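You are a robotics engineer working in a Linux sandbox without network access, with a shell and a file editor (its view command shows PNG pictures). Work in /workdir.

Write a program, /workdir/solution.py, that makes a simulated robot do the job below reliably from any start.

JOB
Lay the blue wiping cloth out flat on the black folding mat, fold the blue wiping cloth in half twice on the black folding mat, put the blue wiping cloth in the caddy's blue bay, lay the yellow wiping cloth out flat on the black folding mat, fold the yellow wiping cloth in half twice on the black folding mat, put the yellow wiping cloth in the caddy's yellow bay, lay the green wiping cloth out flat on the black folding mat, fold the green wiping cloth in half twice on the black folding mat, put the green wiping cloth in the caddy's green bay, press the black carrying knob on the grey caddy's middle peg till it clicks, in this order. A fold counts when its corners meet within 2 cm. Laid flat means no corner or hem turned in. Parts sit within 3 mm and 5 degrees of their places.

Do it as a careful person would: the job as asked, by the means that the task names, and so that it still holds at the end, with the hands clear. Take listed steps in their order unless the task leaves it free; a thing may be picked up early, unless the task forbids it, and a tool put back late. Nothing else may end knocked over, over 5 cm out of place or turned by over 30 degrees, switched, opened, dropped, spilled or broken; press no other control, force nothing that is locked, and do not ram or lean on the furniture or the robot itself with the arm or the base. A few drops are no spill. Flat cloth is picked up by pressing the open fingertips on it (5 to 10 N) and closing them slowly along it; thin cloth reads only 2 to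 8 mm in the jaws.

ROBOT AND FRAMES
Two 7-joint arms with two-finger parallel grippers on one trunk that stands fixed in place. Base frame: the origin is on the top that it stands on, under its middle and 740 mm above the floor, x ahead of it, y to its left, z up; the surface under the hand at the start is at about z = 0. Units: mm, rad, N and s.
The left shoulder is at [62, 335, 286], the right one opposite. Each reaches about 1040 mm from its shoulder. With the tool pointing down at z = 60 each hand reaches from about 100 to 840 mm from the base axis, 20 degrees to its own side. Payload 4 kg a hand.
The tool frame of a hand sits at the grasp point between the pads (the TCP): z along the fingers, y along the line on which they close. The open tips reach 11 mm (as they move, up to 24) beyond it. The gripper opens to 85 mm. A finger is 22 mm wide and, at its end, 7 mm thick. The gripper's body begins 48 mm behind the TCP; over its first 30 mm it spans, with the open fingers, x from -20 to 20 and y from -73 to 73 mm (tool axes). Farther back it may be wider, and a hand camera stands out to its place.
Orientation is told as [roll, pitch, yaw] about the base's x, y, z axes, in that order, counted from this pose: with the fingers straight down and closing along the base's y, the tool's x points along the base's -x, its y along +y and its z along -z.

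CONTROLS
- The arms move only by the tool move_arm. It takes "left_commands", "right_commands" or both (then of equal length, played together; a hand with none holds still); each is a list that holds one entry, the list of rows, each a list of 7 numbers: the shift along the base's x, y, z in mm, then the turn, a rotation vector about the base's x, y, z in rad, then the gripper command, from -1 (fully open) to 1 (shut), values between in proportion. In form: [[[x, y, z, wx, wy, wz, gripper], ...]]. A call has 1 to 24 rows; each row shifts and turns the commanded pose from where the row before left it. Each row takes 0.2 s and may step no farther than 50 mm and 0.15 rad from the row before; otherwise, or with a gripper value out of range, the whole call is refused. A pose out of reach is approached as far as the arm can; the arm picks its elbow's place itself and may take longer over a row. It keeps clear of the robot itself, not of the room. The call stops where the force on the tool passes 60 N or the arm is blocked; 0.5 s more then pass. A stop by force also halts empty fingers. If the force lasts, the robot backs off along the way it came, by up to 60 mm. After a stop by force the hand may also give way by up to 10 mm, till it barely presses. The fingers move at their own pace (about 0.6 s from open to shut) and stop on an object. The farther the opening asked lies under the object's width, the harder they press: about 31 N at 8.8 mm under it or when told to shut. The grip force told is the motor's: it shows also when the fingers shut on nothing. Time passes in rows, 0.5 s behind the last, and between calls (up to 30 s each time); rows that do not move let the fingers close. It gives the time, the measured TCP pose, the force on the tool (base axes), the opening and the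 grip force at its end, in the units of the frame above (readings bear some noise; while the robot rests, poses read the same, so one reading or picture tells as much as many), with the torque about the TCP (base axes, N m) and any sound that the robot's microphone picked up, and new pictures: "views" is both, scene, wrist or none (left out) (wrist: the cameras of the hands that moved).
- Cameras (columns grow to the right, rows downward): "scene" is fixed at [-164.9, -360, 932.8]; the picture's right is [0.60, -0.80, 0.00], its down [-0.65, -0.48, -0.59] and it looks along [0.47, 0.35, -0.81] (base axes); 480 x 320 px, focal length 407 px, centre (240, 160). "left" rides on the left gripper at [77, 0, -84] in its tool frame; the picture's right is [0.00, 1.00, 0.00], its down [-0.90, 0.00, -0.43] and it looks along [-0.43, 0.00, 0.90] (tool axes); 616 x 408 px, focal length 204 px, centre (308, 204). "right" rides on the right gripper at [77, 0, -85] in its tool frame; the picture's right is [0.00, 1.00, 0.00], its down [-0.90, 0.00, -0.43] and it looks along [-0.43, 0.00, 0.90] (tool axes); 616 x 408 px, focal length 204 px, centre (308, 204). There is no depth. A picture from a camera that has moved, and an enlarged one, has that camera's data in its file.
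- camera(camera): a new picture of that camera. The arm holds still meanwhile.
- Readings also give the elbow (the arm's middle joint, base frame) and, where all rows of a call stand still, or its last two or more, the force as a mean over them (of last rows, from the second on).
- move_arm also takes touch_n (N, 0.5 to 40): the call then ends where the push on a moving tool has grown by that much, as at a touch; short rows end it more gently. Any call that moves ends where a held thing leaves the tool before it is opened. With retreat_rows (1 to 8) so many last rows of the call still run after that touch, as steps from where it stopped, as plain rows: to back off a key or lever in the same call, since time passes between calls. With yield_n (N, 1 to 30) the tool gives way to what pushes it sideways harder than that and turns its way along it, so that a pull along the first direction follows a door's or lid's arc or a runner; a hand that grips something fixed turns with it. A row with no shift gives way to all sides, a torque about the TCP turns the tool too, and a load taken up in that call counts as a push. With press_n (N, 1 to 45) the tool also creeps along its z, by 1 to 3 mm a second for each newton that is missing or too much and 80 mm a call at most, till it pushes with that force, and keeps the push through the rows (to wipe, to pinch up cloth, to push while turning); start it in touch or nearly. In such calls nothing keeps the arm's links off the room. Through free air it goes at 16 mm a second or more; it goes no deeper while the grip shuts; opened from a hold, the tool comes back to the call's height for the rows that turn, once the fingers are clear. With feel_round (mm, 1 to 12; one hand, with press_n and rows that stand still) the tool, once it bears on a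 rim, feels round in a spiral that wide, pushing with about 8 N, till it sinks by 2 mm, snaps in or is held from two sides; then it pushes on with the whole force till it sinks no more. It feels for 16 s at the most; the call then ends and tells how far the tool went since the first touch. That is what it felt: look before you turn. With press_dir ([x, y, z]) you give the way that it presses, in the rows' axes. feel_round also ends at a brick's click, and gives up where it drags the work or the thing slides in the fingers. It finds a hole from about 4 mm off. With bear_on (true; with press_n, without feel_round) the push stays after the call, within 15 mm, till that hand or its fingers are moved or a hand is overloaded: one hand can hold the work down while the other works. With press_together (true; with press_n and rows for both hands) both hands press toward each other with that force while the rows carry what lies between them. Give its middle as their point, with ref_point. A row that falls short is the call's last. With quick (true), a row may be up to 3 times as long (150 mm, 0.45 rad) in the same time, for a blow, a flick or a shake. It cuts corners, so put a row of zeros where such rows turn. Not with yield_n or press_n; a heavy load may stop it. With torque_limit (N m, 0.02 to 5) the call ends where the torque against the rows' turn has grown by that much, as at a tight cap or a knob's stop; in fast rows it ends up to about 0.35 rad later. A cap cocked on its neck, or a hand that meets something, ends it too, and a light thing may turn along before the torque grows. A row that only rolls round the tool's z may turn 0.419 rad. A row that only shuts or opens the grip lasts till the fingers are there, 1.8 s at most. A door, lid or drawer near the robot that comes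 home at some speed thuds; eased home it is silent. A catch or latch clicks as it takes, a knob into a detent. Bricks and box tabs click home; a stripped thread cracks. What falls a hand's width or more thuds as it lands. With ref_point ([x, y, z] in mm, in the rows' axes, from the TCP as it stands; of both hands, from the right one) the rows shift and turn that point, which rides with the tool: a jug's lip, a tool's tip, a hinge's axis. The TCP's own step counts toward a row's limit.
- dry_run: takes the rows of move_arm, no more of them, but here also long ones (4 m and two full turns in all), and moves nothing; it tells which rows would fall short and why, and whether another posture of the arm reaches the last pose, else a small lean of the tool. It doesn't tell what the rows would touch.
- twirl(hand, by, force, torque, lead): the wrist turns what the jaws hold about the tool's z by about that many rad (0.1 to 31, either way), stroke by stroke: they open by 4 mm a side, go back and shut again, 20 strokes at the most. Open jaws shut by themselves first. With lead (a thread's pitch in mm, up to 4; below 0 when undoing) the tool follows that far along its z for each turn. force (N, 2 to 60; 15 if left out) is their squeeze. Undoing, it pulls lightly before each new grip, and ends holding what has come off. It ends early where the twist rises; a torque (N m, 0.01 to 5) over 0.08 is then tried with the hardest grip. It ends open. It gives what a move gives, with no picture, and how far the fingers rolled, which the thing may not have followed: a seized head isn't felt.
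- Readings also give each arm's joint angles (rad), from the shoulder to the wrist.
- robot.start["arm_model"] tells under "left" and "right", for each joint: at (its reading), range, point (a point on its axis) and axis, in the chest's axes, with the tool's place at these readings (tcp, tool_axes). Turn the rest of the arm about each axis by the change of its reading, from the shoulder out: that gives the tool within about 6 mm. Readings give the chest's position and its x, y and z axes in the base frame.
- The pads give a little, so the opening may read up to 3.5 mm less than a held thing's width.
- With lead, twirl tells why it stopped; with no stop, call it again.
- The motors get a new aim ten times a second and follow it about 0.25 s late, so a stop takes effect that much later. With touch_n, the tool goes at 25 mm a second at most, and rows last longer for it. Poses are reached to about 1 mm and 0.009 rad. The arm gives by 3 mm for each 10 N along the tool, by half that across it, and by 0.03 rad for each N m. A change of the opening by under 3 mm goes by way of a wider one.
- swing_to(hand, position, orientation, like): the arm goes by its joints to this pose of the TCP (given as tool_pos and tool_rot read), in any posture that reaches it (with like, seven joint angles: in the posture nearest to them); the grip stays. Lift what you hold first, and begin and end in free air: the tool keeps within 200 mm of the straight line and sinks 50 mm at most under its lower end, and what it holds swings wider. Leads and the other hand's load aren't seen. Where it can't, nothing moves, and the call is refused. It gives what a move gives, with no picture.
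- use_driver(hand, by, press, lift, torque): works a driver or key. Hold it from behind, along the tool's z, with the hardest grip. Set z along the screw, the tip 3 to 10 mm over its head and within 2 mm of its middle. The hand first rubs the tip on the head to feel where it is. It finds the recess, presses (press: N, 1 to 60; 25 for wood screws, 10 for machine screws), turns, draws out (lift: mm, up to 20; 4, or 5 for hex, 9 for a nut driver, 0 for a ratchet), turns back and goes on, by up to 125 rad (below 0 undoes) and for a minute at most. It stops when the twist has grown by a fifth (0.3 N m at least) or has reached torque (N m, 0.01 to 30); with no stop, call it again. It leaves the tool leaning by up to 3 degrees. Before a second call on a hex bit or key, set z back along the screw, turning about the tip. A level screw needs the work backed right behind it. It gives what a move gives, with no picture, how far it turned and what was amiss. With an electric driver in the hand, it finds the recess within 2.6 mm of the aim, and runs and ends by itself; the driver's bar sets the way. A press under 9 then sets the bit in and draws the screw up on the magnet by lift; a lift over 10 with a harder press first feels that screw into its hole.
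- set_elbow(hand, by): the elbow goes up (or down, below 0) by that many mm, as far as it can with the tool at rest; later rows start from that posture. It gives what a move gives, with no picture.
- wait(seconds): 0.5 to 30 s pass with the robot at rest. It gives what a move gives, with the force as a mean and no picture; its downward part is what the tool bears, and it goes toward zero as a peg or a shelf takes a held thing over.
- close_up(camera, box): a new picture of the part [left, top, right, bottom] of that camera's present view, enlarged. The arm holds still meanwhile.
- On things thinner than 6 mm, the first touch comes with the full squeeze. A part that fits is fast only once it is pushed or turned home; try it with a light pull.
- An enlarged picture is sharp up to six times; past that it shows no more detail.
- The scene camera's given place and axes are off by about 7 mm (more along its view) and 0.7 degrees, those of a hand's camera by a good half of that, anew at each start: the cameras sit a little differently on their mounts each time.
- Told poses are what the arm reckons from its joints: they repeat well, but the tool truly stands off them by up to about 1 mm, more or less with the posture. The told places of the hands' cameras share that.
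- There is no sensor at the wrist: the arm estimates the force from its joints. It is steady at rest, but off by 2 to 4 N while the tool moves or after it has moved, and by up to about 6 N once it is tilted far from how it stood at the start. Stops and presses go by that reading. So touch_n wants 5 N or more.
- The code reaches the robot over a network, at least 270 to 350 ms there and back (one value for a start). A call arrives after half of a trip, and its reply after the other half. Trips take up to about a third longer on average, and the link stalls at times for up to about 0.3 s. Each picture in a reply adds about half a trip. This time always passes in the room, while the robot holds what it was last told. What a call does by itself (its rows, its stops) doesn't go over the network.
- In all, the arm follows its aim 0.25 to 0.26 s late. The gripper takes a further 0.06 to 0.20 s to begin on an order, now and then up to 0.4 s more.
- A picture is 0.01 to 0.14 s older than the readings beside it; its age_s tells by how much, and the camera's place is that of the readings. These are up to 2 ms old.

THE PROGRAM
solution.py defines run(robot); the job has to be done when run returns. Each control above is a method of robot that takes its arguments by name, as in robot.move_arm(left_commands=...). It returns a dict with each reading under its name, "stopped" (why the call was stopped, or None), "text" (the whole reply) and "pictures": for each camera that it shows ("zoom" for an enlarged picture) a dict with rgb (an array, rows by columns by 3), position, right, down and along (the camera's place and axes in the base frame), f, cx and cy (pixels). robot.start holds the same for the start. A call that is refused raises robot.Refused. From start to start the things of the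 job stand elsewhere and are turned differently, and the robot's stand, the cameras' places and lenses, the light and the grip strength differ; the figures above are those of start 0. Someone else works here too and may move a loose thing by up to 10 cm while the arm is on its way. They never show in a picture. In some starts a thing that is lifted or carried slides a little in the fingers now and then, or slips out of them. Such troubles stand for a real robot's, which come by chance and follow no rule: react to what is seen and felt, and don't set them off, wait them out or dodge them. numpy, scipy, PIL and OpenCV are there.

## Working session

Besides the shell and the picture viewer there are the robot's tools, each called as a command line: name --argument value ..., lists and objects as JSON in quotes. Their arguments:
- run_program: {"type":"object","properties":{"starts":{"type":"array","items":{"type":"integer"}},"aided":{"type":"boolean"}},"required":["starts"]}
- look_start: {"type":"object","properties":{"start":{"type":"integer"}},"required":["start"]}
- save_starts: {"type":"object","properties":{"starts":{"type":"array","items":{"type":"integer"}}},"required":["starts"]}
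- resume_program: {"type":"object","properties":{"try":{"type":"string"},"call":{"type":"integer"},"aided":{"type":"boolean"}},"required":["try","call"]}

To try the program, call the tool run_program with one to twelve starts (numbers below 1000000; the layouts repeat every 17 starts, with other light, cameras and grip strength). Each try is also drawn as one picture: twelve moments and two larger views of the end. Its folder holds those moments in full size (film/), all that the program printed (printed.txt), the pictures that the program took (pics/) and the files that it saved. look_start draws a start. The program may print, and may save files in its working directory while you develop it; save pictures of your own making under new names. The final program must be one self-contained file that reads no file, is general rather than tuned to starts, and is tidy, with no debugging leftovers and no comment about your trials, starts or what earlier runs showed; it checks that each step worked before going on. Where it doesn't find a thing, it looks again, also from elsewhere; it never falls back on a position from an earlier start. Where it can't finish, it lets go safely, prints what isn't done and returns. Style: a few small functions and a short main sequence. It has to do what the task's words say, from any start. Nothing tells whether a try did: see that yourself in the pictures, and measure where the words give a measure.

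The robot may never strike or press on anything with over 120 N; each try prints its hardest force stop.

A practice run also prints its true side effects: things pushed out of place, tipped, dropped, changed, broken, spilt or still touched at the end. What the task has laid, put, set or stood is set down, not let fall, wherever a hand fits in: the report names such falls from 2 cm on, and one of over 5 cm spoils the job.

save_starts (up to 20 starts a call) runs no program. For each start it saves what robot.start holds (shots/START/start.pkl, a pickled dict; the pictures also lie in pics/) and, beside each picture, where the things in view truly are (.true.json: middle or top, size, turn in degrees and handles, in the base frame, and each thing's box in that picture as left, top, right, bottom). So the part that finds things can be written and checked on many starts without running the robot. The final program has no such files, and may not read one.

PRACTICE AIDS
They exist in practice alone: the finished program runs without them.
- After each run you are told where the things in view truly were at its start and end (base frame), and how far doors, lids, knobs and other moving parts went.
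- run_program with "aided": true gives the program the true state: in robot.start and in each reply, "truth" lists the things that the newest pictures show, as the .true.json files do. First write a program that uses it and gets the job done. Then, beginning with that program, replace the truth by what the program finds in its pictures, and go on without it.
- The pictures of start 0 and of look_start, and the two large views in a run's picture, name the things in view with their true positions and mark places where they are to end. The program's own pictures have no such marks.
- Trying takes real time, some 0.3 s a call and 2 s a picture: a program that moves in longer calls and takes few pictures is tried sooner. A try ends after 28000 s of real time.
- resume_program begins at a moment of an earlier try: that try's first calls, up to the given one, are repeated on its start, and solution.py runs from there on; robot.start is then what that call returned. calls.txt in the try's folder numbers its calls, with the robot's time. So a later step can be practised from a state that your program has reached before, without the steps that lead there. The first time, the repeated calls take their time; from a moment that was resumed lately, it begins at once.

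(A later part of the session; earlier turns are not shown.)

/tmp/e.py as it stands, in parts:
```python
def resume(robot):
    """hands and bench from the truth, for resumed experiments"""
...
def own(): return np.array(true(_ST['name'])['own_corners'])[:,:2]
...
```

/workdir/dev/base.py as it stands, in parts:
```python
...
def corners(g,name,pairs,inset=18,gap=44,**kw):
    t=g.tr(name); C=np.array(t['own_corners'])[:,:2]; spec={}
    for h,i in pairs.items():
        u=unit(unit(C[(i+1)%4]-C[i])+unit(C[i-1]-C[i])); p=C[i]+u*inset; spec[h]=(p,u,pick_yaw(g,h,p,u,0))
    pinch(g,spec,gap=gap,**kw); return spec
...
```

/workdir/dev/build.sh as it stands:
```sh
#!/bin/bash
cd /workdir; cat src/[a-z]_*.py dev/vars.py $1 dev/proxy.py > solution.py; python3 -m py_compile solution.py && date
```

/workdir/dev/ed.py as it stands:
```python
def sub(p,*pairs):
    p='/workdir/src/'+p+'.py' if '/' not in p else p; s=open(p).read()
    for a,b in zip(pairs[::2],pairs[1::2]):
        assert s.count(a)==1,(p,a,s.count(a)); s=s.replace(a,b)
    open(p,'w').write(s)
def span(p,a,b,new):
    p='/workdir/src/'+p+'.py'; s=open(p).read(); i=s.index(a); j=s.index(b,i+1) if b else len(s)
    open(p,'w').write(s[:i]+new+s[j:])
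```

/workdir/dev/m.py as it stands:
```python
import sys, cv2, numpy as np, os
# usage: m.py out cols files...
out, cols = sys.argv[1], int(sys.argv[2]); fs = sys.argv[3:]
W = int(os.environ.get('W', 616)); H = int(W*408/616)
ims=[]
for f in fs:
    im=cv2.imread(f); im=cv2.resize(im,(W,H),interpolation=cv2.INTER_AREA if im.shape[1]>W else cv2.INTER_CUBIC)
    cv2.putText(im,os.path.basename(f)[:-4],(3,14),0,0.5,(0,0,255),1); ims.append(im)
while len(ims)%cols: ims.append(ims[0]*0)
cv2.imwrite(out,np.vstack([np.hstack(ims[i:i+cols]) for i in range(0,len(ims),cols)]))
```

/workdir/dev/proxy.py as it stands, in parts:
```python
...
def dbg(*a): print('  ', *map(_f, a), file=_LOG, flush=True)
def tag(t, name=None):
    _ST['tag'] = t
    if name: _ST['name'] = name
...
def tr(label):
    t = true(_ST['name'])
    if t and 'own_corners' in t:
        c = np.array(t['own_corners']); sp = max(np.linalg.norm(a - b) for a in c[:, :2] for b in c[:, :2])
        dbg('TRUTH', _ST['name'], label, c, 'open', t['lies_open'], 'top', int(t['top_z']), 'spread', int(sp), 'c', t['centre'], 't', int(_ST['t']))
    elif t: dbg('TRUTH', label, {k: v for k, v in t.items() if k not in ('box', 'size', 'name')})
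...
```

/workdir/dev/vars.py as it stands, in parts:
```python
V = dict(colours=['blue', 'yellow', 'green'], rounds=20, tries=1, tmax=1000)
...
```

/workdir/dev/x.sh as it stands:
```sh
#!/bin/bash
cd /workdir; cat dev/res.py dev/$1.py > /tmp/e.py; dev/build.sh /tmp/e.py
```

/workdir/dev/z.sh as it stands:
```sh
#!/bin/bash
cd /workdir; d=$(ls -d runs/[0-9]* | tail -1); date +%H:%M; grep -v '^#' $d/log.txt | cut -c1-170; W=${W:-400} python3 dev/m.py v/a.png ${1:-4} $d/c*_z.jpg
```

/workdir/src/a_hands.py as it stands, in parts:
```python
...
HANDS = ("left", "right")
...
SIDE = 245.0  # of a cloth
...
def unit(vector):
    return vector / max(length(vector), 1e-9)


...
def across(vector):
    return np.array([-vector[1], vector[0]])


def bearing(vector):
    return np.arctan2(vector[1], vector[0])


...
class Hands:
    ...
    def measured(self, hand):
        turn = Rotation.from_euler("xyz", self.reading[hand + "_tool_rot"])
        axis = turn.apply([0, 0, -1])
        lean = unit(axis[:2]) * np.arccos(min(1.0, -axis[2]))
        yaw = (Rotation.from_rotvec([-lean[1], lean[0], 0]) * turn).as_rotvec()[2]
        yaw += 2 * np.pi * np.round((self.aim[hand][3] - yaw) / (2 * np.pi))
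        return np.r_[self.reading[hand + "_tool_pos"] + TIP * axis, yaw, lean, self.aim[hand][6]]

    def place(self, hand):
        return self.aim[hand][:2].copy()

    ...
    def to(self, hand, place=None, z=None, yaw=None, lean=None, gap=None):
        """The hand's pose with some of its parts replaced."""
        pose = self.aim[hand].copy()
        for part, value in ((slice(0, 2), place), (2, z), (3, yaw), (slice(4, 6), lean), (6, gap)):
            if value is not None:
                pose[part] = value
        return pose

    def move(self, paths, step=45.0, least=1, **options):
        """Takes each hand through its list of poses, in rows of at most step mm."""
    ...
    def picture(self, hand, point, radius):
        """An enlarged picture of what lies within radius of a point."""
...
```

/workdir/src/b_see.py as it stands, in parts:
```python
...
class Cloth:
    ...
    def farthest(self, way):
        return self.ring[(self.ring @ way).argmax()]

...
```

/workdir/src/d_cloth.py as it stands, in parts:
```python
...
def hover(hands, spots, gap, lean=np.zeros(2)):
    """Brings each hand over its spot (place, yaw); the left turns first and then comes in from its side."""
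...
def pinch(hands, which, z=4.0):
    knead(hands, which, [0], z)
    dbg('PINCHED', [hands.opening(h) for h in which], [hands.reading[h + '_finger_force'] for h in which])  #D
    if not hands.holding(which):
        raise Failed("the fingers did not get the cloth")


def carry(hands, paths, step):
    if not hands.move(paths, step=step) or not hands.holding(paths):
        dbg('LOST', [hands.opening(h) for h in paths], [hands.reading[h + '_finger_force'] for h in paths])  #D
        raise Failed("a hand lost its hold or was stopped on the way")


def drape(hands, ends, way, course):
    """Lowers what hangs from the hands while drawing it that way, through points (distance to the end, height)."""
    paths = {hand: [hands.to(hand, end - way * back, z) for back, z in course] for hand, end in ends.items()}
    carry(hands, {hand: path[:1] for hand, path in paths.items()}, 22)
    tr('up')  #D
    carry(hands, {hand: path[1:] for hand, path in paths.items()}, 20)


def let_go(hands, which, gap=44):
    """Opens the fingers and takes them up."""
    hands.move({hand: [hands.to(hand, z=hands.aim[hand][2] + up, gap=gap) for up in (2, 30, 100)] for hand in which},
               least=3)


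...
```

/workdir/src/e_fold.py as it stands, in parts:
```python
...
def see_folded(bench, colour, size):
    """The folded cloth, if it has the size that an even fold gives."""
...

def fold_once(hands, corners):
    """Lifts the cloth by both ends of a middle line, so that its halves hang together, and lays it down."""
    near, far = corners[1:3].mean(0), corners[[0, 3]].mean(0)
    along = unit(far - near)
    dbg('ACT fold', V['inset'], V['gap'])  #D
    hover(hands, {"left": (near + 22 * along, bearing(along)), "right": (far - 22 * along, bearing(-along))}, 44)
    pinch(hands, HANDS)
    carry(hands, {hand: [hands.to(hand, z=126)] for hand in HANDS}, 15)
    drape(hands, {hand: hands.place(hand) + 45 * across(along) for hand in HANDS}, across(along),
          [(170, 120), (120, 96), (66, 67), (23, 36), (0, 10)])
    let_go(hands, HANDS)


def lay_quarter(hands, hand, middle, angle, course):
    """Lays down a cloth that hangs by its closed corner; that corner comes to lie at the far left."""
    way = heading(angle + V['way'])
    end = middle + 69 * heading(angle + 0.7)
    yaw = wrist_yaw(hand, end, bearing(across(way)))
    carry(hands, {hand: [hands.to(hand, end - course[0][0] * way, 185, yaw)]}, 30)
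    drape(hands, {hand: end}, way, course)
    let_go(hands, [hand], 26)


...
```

```bash
cd /workdir && dev/z.sh 4
```

```text
23:24
   FOLDED [252,127] 0.96 0.03 [366,-88]
   TRUTH blue folded [[244,-148,3],[491,-142,3],[488,-144,5],[245,-151,3]] open 0.50 top 14 spread 247 c [367,-90,4] t 229
   [489,-23] [489,-143]
   2.00
   TRUTH blue 0,-30,60 [[248,-142,3],[493,-144,3],[492,-146,3],[249,-145,3]] open 0.45 top 64 spread 245 c [371,-92,11] t 257
   [476,-61] 2.00
   TRUTH blue 0,-45,80 [[254,-132,3],[498,-150,3],[497,-155,3],[254,-135,3]] open 0.42 top 86 spread 244 c [379,-95,18] t 260
   [477,-76] 2.00
   TRUTH blue -15,-70,105 [[255,-130,3],[494,-134,3],[496,-159,15],[255,-133,3]] open 0.36 top 113 spread 242 c [377,-102,27] t 263
   [463,-102] 2.00
   TRUTH blue -30,-90,125 [[257,-126,3],[480,-130,14],[488,-143,22],[257,-130,3]] open 0.31 top 133 spread 231 c [376,-109,35] t 265
   [448,-122] 2.00
   TRUTH blue -60,-120,120 [[257,-126,3],[474,-143,21],[479,-193,34],[257,-129,3]] open 0.29 top 130 spread 231 c [370,-117,31] t 268
   [419,-153] 2.00
   TRUTH blue -90,-130,100 [[257,-126,3],[460,-141,19],[457,-211,22],[257,-129,3]] open 0.32 top 111 spread 217 c [364,-119,24] t 270
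   [389,-164] 2.00
```

View /workdir/v/a.png

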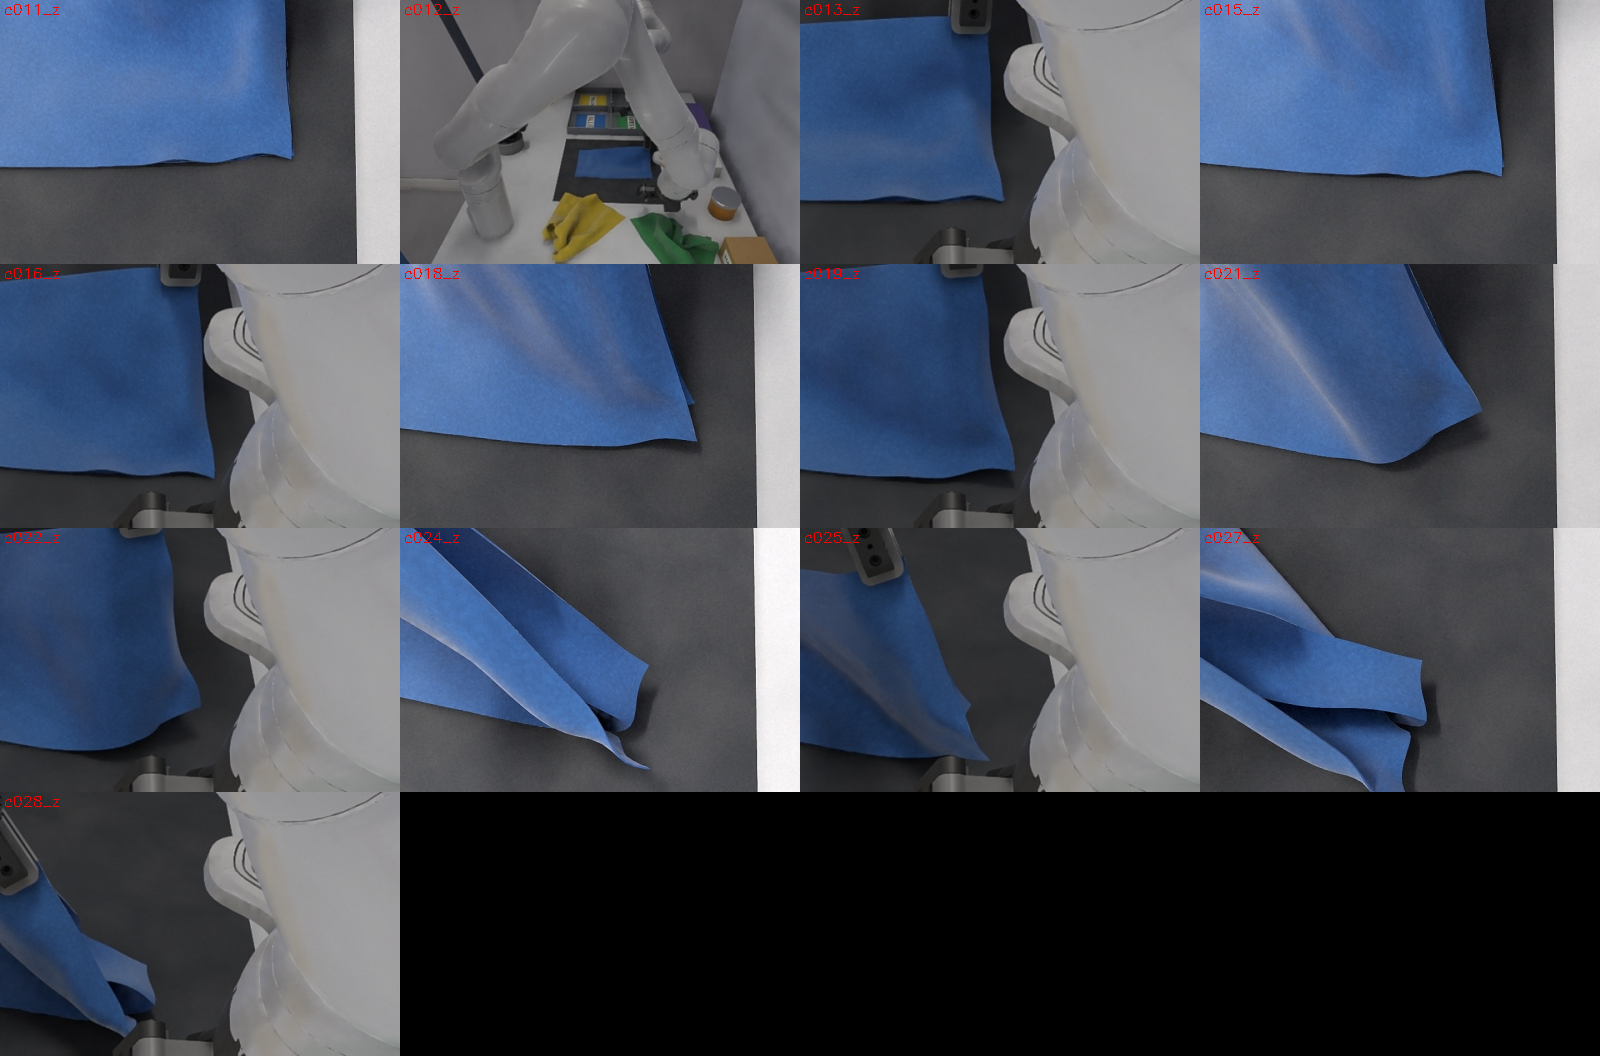

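```bash
cd /workdir
cat > dev/e58.py <<'E'
V['cal']=dict(right=[4,-3.1,2.3],left=[-8.4,1.1,.6])
def run(robot):
    g,b=resume(robot); h='right'
    def pic(t): tag('z'); g.picture('right',g.measured('right')[:3],45); tag(''); tr(t)
    st=see_folded(b,'blue',(SIDE+4,SIDE/2)); al,sd=st.box.axes
    for s in (1,-1):
        C=st.farthest(s*al-sd); inw=-s*al if s==1 else unit(al+sd); gap=44
        p=C+(8*sd if s==1 else 0)+inw*(gap/2)    # outer pad at the tip
        yaw=bearing(sd) if s==1 else bearing(across(inw))
        hover(g,{h:(p-12*inw,yaw)},gap,0.16*inw)
        g.move({h:[g.to(h,z=14)]},step=30)
        g.move({h:[g.to(h,z=-3)]},step=2,touch_n=5); z=g.aim[h][2]; dbg('z',z,g.reading['right_contact_force'])
        g.move({h:[g.to(h,p+7*inw,z)]},step=4); dbg(g.reading['right_contact_force']); pic('in')
        g.move({h:[g.to(h,p+15*inw,z+14)]},step=3); pic('up')
        g.move({h:[g.to(h,p+30*inw,z+28)]},step=3); pic('up')
        g.move({h:[g.to(h,p+34*inw,z+8)]},step=3); pic('down')
        g.move({h:[g.to(h,p-10*inw,z+30),g.to(h,p-10*inw,90)]},step=10)
E
dev/x.sh e58
```

```text
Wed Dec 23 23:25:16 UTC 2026
```

resume_program --try "050_start1" --call 78 --aided true

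```text
start 1: the program ran to its end; ended at 276 s after 29 calls; force stops 0; side effects: none; picture: runs/058_start1/film.png
truly, at the start (base frame, mm): blue wiping cloth middle [320.0, -89.0, 16.0], its own corners [[371.0, 7.0, 3.0], [373.0, -112.0, 3.0], [341.0, -197.0, 3.0], [272.0, -44.0, 3.0]], 39% lying open; black folding mat top [360.0, -95.0, 2.0], turned -90.0 degrees; caddy's blue bay top [278.0, 165.0, 4.0], turned -90.0 degrees; yellow wiping cloth middle [267.0, -334.0, 15.0], its own corners [[207.0, -348.0, 19.0], [225.0, -423.0, 1.0], [404.0, -295.0, 3.0], [227.0, -215.0, 5.0]], 47% lying open; caddy's yellow bay top [278.0, 330.0, 4.0], turned -90.0 degrees; green wiping cloth middle [524.0, -372.0, 15.0], its own corners [[413.0, -299.0, 1.0], [554.0, -318.0, 1.0], [620.0, -348.0, 1.0], [540.0, -496.0, 4.0]], 41% lying open; caddy's green bay top [443.0, 165.0, 4.0], turned -90.0 degrees; black carrying knob middle [480.0, 316.0, 29.0], turned -41.0 degrees; hand paste tin middle [670.0, -260.0, 30.0], turned -90.0 degrees; glove box middle [670.0, 140.0, 30.0], turned -93.0 degrees; grey caddy middle [360.0, 248.0, 27.0], turned -90.0 degrees; swab box middle [670.0, -70.0, 23.0], turned -91.0 degrees; hairnet box middle [670.0, -460.0, 35.0], turned -87.0 degrees
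truly, at the end (base frame, mm): blue wiping cloth middle [366.0, -88.0, 3.0], its own corners [[247.0, -146.0, 3.0], [487.0, -142.0, 3.0], [485.0, -141.0, 9.0], [246.0, -148.0, 3.0]], 52% lying open; black folding mat top [360.0, -95.0, 2.0], turned -90.0 degrees; caddy's blue bay top [278.0, 165.0, 4.0], turned -90.0 degrees; yellow wiping cloth middle [267.0, -334.0, 15.0], its own corners [[207.0, -348.0, 18.0], [225.0, -423.0, 1.0], [404.0, -295.0, 3.0], [227.0, -215.0, 5.0]], 47% lying open; caddy's yellow bay top [278.0, 330.0, 4.0], turned -90.0 degrees; green wiping cloth middle [524.0, -372.0, 15.0], its own corners [[413.0, -299.0, 1.0], [554.0, -318.0, 1.0], [620.0, -348.0, 1.0], [540.0, -496.0, 4.0]], 41% lying open; caddy's green bay top [443.0, 165.0, 4.0], turned -90.0 degrees; black carrying knob middle [480.0, 316.0, 29.0], turned -41.0 degrees; grey caddy middle [360.0, 248.0, 27.0], turned -90.0 degrees; glove box middle [670.0, 140.0, 30.0], turned -93.0 degrees; swab box middle [670.0, -70.0, 23.0], turned -91.0 degrees; hand paste tin middle [670.0, -260.0, 30.0], turned -90.0 degrees
```

```bash
cd /workdir && dev/z.sh 4
```

```text
23:26
   FOLDED [252,127] 0.96 0.03 [366,-88]
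   TRUTH blue folded [[244,-148,3],[491,-142,3],[488,-144,5],[245,-151,3]] open 0.50 top 14 spread 247 c [367,-90,4] t 229
   z 4.09 [0.9,-0.7,0.1]
   [1.4,-0.9,1]
   TRUTH blue in [[244,-148,3],[482,-142,3],[481,-144,4],[245,-151,3]] open 0.51 top 13 spread 238 c [365,-89,4] t 242
   TRUTH blue up [[244,-148,3],[473,-142,16],[473,-144,18],[245,-150,3]] open 0.51 top 23 spread 229 c [365,-88,4] t 244
   TRUTH blue up [[244,-148,3],[486,-142,3],[458,-140,37],[245,-150,3]] open 0.52 top 37 spread 242 c [365,-88,4] t 247
   TRUTH blue down [[244,-148,3],[487,-141,3],[457,-141,30],[245,-150,3]] open 0.51 top 31 spread 243 c [365,-88,4] t 250
   z 1.13 [1.2,0.5,1.4]
   [-1.8,-2.2,4.2]
   TRUTH blue in [[246,-146,3],[487,-142,3],[485,-141,9],[248,-147,3]] open 0.52 top 13 spread 241 c [366,-88,3] t 262
   TRUTH blue up [[253,-139,13],[487,-142,3],[485,-141,9],[254,-140,13]] open 0.51 top 22 spread 234 c [366,-88,4] t 266
   TRUTH blue up [[248,-145,8],[487,-142,3],[485,-141,9],[265,-129,28]] open 0.51 top 35 spread 239 c [366,-87,4] t 268
   TRUTH blue down [[248,-145,8],[487,-142,3],[485,-141,9],[264,-124,13]] open 0.51 top 27 spread 239 c [366,-87,4] t 271
```

View /workdir/v/a.png

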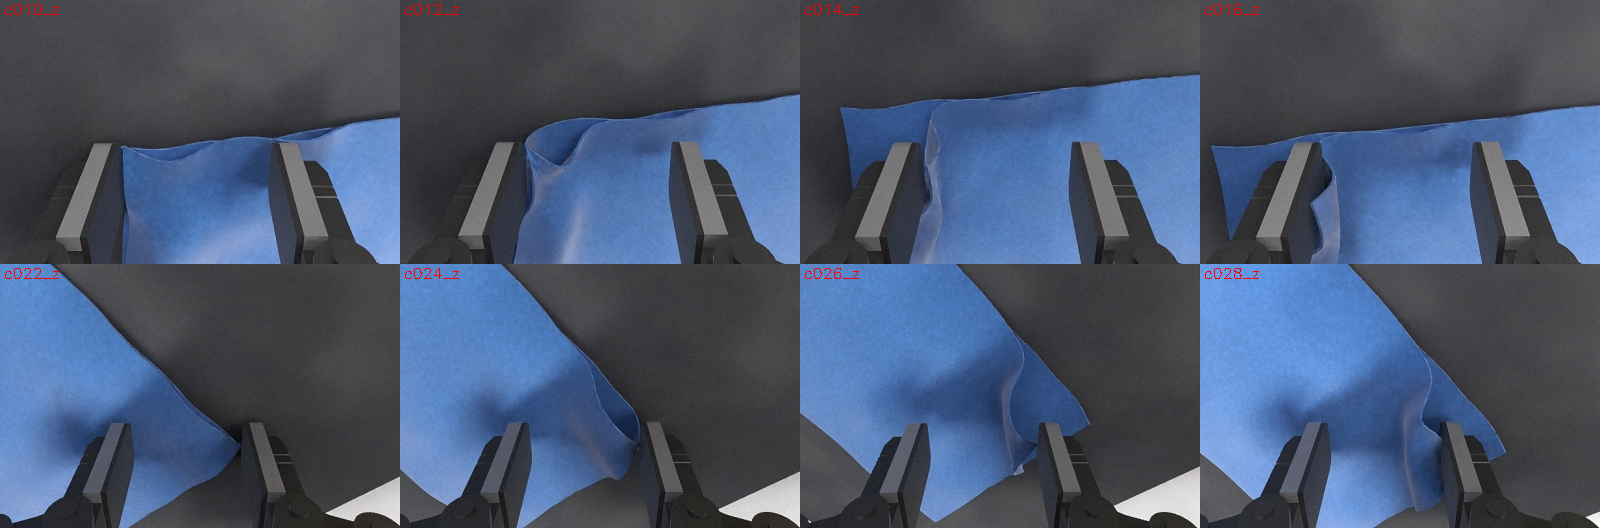

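```bash
cd /workdir
grep CALIB runs/056_start23/log.txt; grep -B4 -m1 'ACT fold' runs/056_start23/log.txt | cut -c1-140
python3 - <<'E'
exec(open('dev/ed.py').read())
span('e_fold','def fold_once','def lay_quarter','''def fold_once(hands, corners):
    """Lifts the cloth by both ends of a middle line, so that its halves hang together, and lays it down."""
    left, right = corners[:2].mean(0), corners[2:].mean(0)
    side = unit(left - right)
    dbg('ACT fold', V['inset'], V['gap'])  #D
    hover(hands, {"left": (left - 22 * side, bearing(-side)), "right": (right + 22 * side, bearing(-side))}, 44)
    pinch(hands, HANDS)
    carry(hands, {hand: [hands.to(hand, z=126)] for hand in HANDS}, 15)
    drape(hands, {hand: hands.place(hand) - 45 * across(side) for hand in HANDS}, -across(side),
          [(170, 120), (120, 96), (66, 67), (23, 36), (0, 10)])
    let_go(hands, HANDS)


''')
E
cat > dev/e59.py <<'E'
def run(robot):
    g,b=resume(robot)
    c=own(); m=c.mean(0); c=c[np.argsort(np.arctan2(*(c-m).T[::-1])%(2*np.pi))]
    fold_once(g,c); st=see_folded(b,'blue',(SIDE/2,SIDE+4))
E
dev/x.sh e59
```

```text
   CALIB right [359.7, -96.8, 4.3, 2.2, -1.1]
   CALIB left [360.4, 247.2, 3.4, 3.7, 0.4]
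#55 [246] t=173.7 move_ blue_see r=[359,-70,330] y1.6 F[-1,-1,0] o=44.3/0.0 e[103,-245]
#56 [247] t=173.7 close blue_see 
   TRUTH blue see [[478,33,3],[476,-207,5],[240,-209,3],[238,33,5]] open 0.97 top 17 spread 339 c [355,-88,4] t 173
   SQUARE 4 [242,242,250,237] [343,344] [5.83,0.91,5.43,5.62] 0.97 0.13 dent 5.46 [[91,2,-1,2],[84,3,-2,5],[88,3,-5,15],[86,1,4,5]]
   ACT fold 1 44
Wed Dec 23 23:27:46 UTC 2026
```

resume_program --try "056_start23" --call 56 --aided true

```text
start 23: the program ran to its end; ended at 215 s after 14 calls; force stops 0; side effects: none; picture: runs/059_start23/film.png
truly, at the start (base frame, mm): blue wiping cloth middle [374.0, -57.0, 20.0], its own corners [[415.0, 31.0, 3.0], [406.0, -72.0, 3.0], [375.0, -175.0, 3.0], [318.0, -11.0, 22.0]], 32% lying open; black folding mat top [360.0, -95.0, 2.0], turned -90.0 degrees; caddy's blue bay top [278.0, 165.0, 4.0], turned -90.0 degrees; yellow wiping cloth middle [275.0, -389.0, 15.0], its own corners [[225.0, -398.0, 25.0], [237.0, -458.0, 1.0], [407.0, -368.0, 4.0], [226.0, -275.0, 5.0]], 43% lying open; caddy's yellow bay top [278.0, 330.0, 4.0], turned -90.0 degrees; green wiping cloth middle [492.0, -421.0, 14.0], its own corners [[391.0, -338.0, 1.0], [535.0, -395.0, 1.0], [592.0, -435.0, 1.0], [520.0, -530.0, 7.0]], 40% lying open; caddy's green bay top [443.0, 165.0, 4.0], turned -90.0 degrees; black carrying knob middle [474.0, 357.0, 29.0], turned -14.0 degrees; grey caddy middle [360.0, 248.0, 27.0], turned -90.0 degrees; glove box middle [670.0, 140.0, 30.0], turned -93.0 degrees; swab box middle [670.0, -70.0, 23.0], turned -91.0 degrees; hand paste tin middle [670.0, -260.0, 30.0], turned -90.0 degrees; hairnet box middle [670.0, -460.0, 35.0], turned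 -87.0 degrees
truly, at the end (base frame, mm): blue wiping cloth middle [357.0, -88.0, 5.0], its own corners [[303.0, 34.0, 3.0], [304.0, -209.0, 3.0], [298.0, -212.0, 3.0], [298.0, 33.0, 3.0]], 51% lying open; black folding mat top [360.0, -95.0, 2.0], turned -90.0 degrees; caddy's blue bay top [278.0, 165.0, 4.0], turned -90.0 degrees; yellow wiping cloth middle [275.0, -389.0, 15.0], its own corners [[225.0, -398.0, 25.0], [237.0, -458.0, 1.0], [407.0, -368.0, 4.0], [226.0, -275.0, 5.0]], 43% lying open; caddy's yellow bay top [278.0, 330.0, 4.0], turned -90.0 degrees; green wiping cloth middle [492.0, -421.0, 14.0], its own corners [[391.0, -338.0, 1.0], [535.0, -395.0, 1.0], [592.0, -435.0, 1.0], [520.0, -530.0, 7.0]], 40% lying open; caddy's green bay top [443.0, 165.0, 4.0], turned -90.0 degrees; black carrying knob middle [474.0, 357.0, 29.0], turned -14.0 degrees; grey caddy middle [360.0, 248.0, 27.0], turned -90.0 degrees; glove box middle [670.0, 140.0, 30.0], turned -93.0 degrees; swab box middle [670.0, -70.0, 23.0], turned -91.0 degrees
```

```bash
cd /workdir; tail -14 runs/059_start23/log.txt | cut -c1-200; tail -2 runs/059_start23/calls.txt | cut -c1-100
```

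```text
#5 [13] t=195.7 move_  l=[358,11,114] y-1.6 F[-2,-1,0] o=44.0/0.1 e[189,154]
#6 [15] t=197.2 move_  l=[357,11,28] y-1.6 F[0,-3,1] o=44.0/0.0 e[228,113] r=[357,-186,28] y-1.6 F[0,0,1] o=44.3/0.0 e[291,-272]
#7 [21] t=200.2 move_  l=[358,9,27] y-1.6 F[-2,-2,8] o=1.9/41.7 e[227,112] r=[358,-187,27] y-1.6 F[-1,0,7] o=1.9/37.4 e[292,-271]
   PINCHED [1.9,1.9] [42,37]
#8 [28] t=202.9 move_  l=[358,11,146] y-1.6 F[-1,0,0] o=1.9/41.4 e[173,165] r=[359,-187,148] y-1.6 F[0,0,0] o=1.9/36.9 e[192,-325]
#9 [34] t=205.0 move_  l=[233,10,144] y-1.6 F[0,0,0] o=1.9/41.8 e[111,191] r=[234,-186,143] y-1.6 F[-1,0,0] o=1.9/37.6 e[109,-328]
   TRUTH blue up [[250,34,12],[239,-204,13],[238,-210,14],[239,33,15]] open 0.10 top 135 spread 244 c [235,-87,68] t 205
#10 [44] t=208.3 move_  l=[404,8,34] y-1.6 F[0,-1,0] o=1.9/41.8 e[246,114] r=[404,-186,35] y-1.6 F[-1,0,1] o=1.9/37.6 e[307,-291]
#11 [50] t=211.1 move_  l=[404,10,133] y-1.6 F[-2,-1,0] o=43.5/0.0 e[206,157] r=[403,-187,134] y-1.6 F[-1,0,0] o=43.5/0.0 e[234,-326]
#12 [51] t=212.7 move_ blue_fold l=[419,200,225] y-1.2 F[-1,-1,0] o=43.5/0.0 e[155,263]
#13 [52] t=214.2 move_ blue_fold r=[360,-114,330] y-1.6 F[0,0,0] o=43.5/0.0 e[133,-325]
#14 [53] t=214.2 close blue_fold 
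   FOLDED [126,250] 0.97 0.02 [359,-96]
   TRUTH blue folded [[303,34,3],[304,-209,3],[298,-212,3],[298,33,3]] open 0.51 top 18 spread 246 c [357,-88,5] t 214
69 214.2 s move_arm
70 214.5 s close_up
```

```bash
cd /workdir; ls; ls dev src; wc -l src/*
```

```text
__pycache__
dev
pics
runs
shots
solution.py
src
start0
v
dev:
base.py
build.sh
data.py
e1.py
e10.py
e11.py
e12.py
e13.py
e14.py
e15.py
e16.py
e17.py
e18.py
e19.py
e2.py
e20.py
e21.py
e22.py
e23.py
e24.py
e25.py
e3.py
e35.py
e36.py
e37.py
e38.py
e39.py
e4.py
e40.py
e41.py
e42.py
e43.py
e46.py
e47.py
e48.py
e5.py
e51.py
e52.py
e53.py
e54.py
e55.py
e57.py
e58.py
e59.py
e6.py
e7.py
e8.py
e9.py
ed.py
k.py
l2.sh
last.sh
lay.py
m.py
montage.py
proxy.py
res.py
s.sh
show.sh
skip.py
sum.py
t1.py
t10.py
t11.py
t12.py
t2.py
t3.py
t4.py
t5.py
t6.py
t7.py
t8.py
t9.py
txt.py
vars.py
vis.py
x.sh
z.sh

src:
a_hands.py
b_see.py
c_look.py
d_cloth.py
e_fold.py
f_knob.py
  186 src/a_hands.py
  203 src/b_see.py
  123 src/c_look.py
  320 src/d_cloth.py
  123 src/e_fold.py
   89 src/f_knob.py
 1044 total
```

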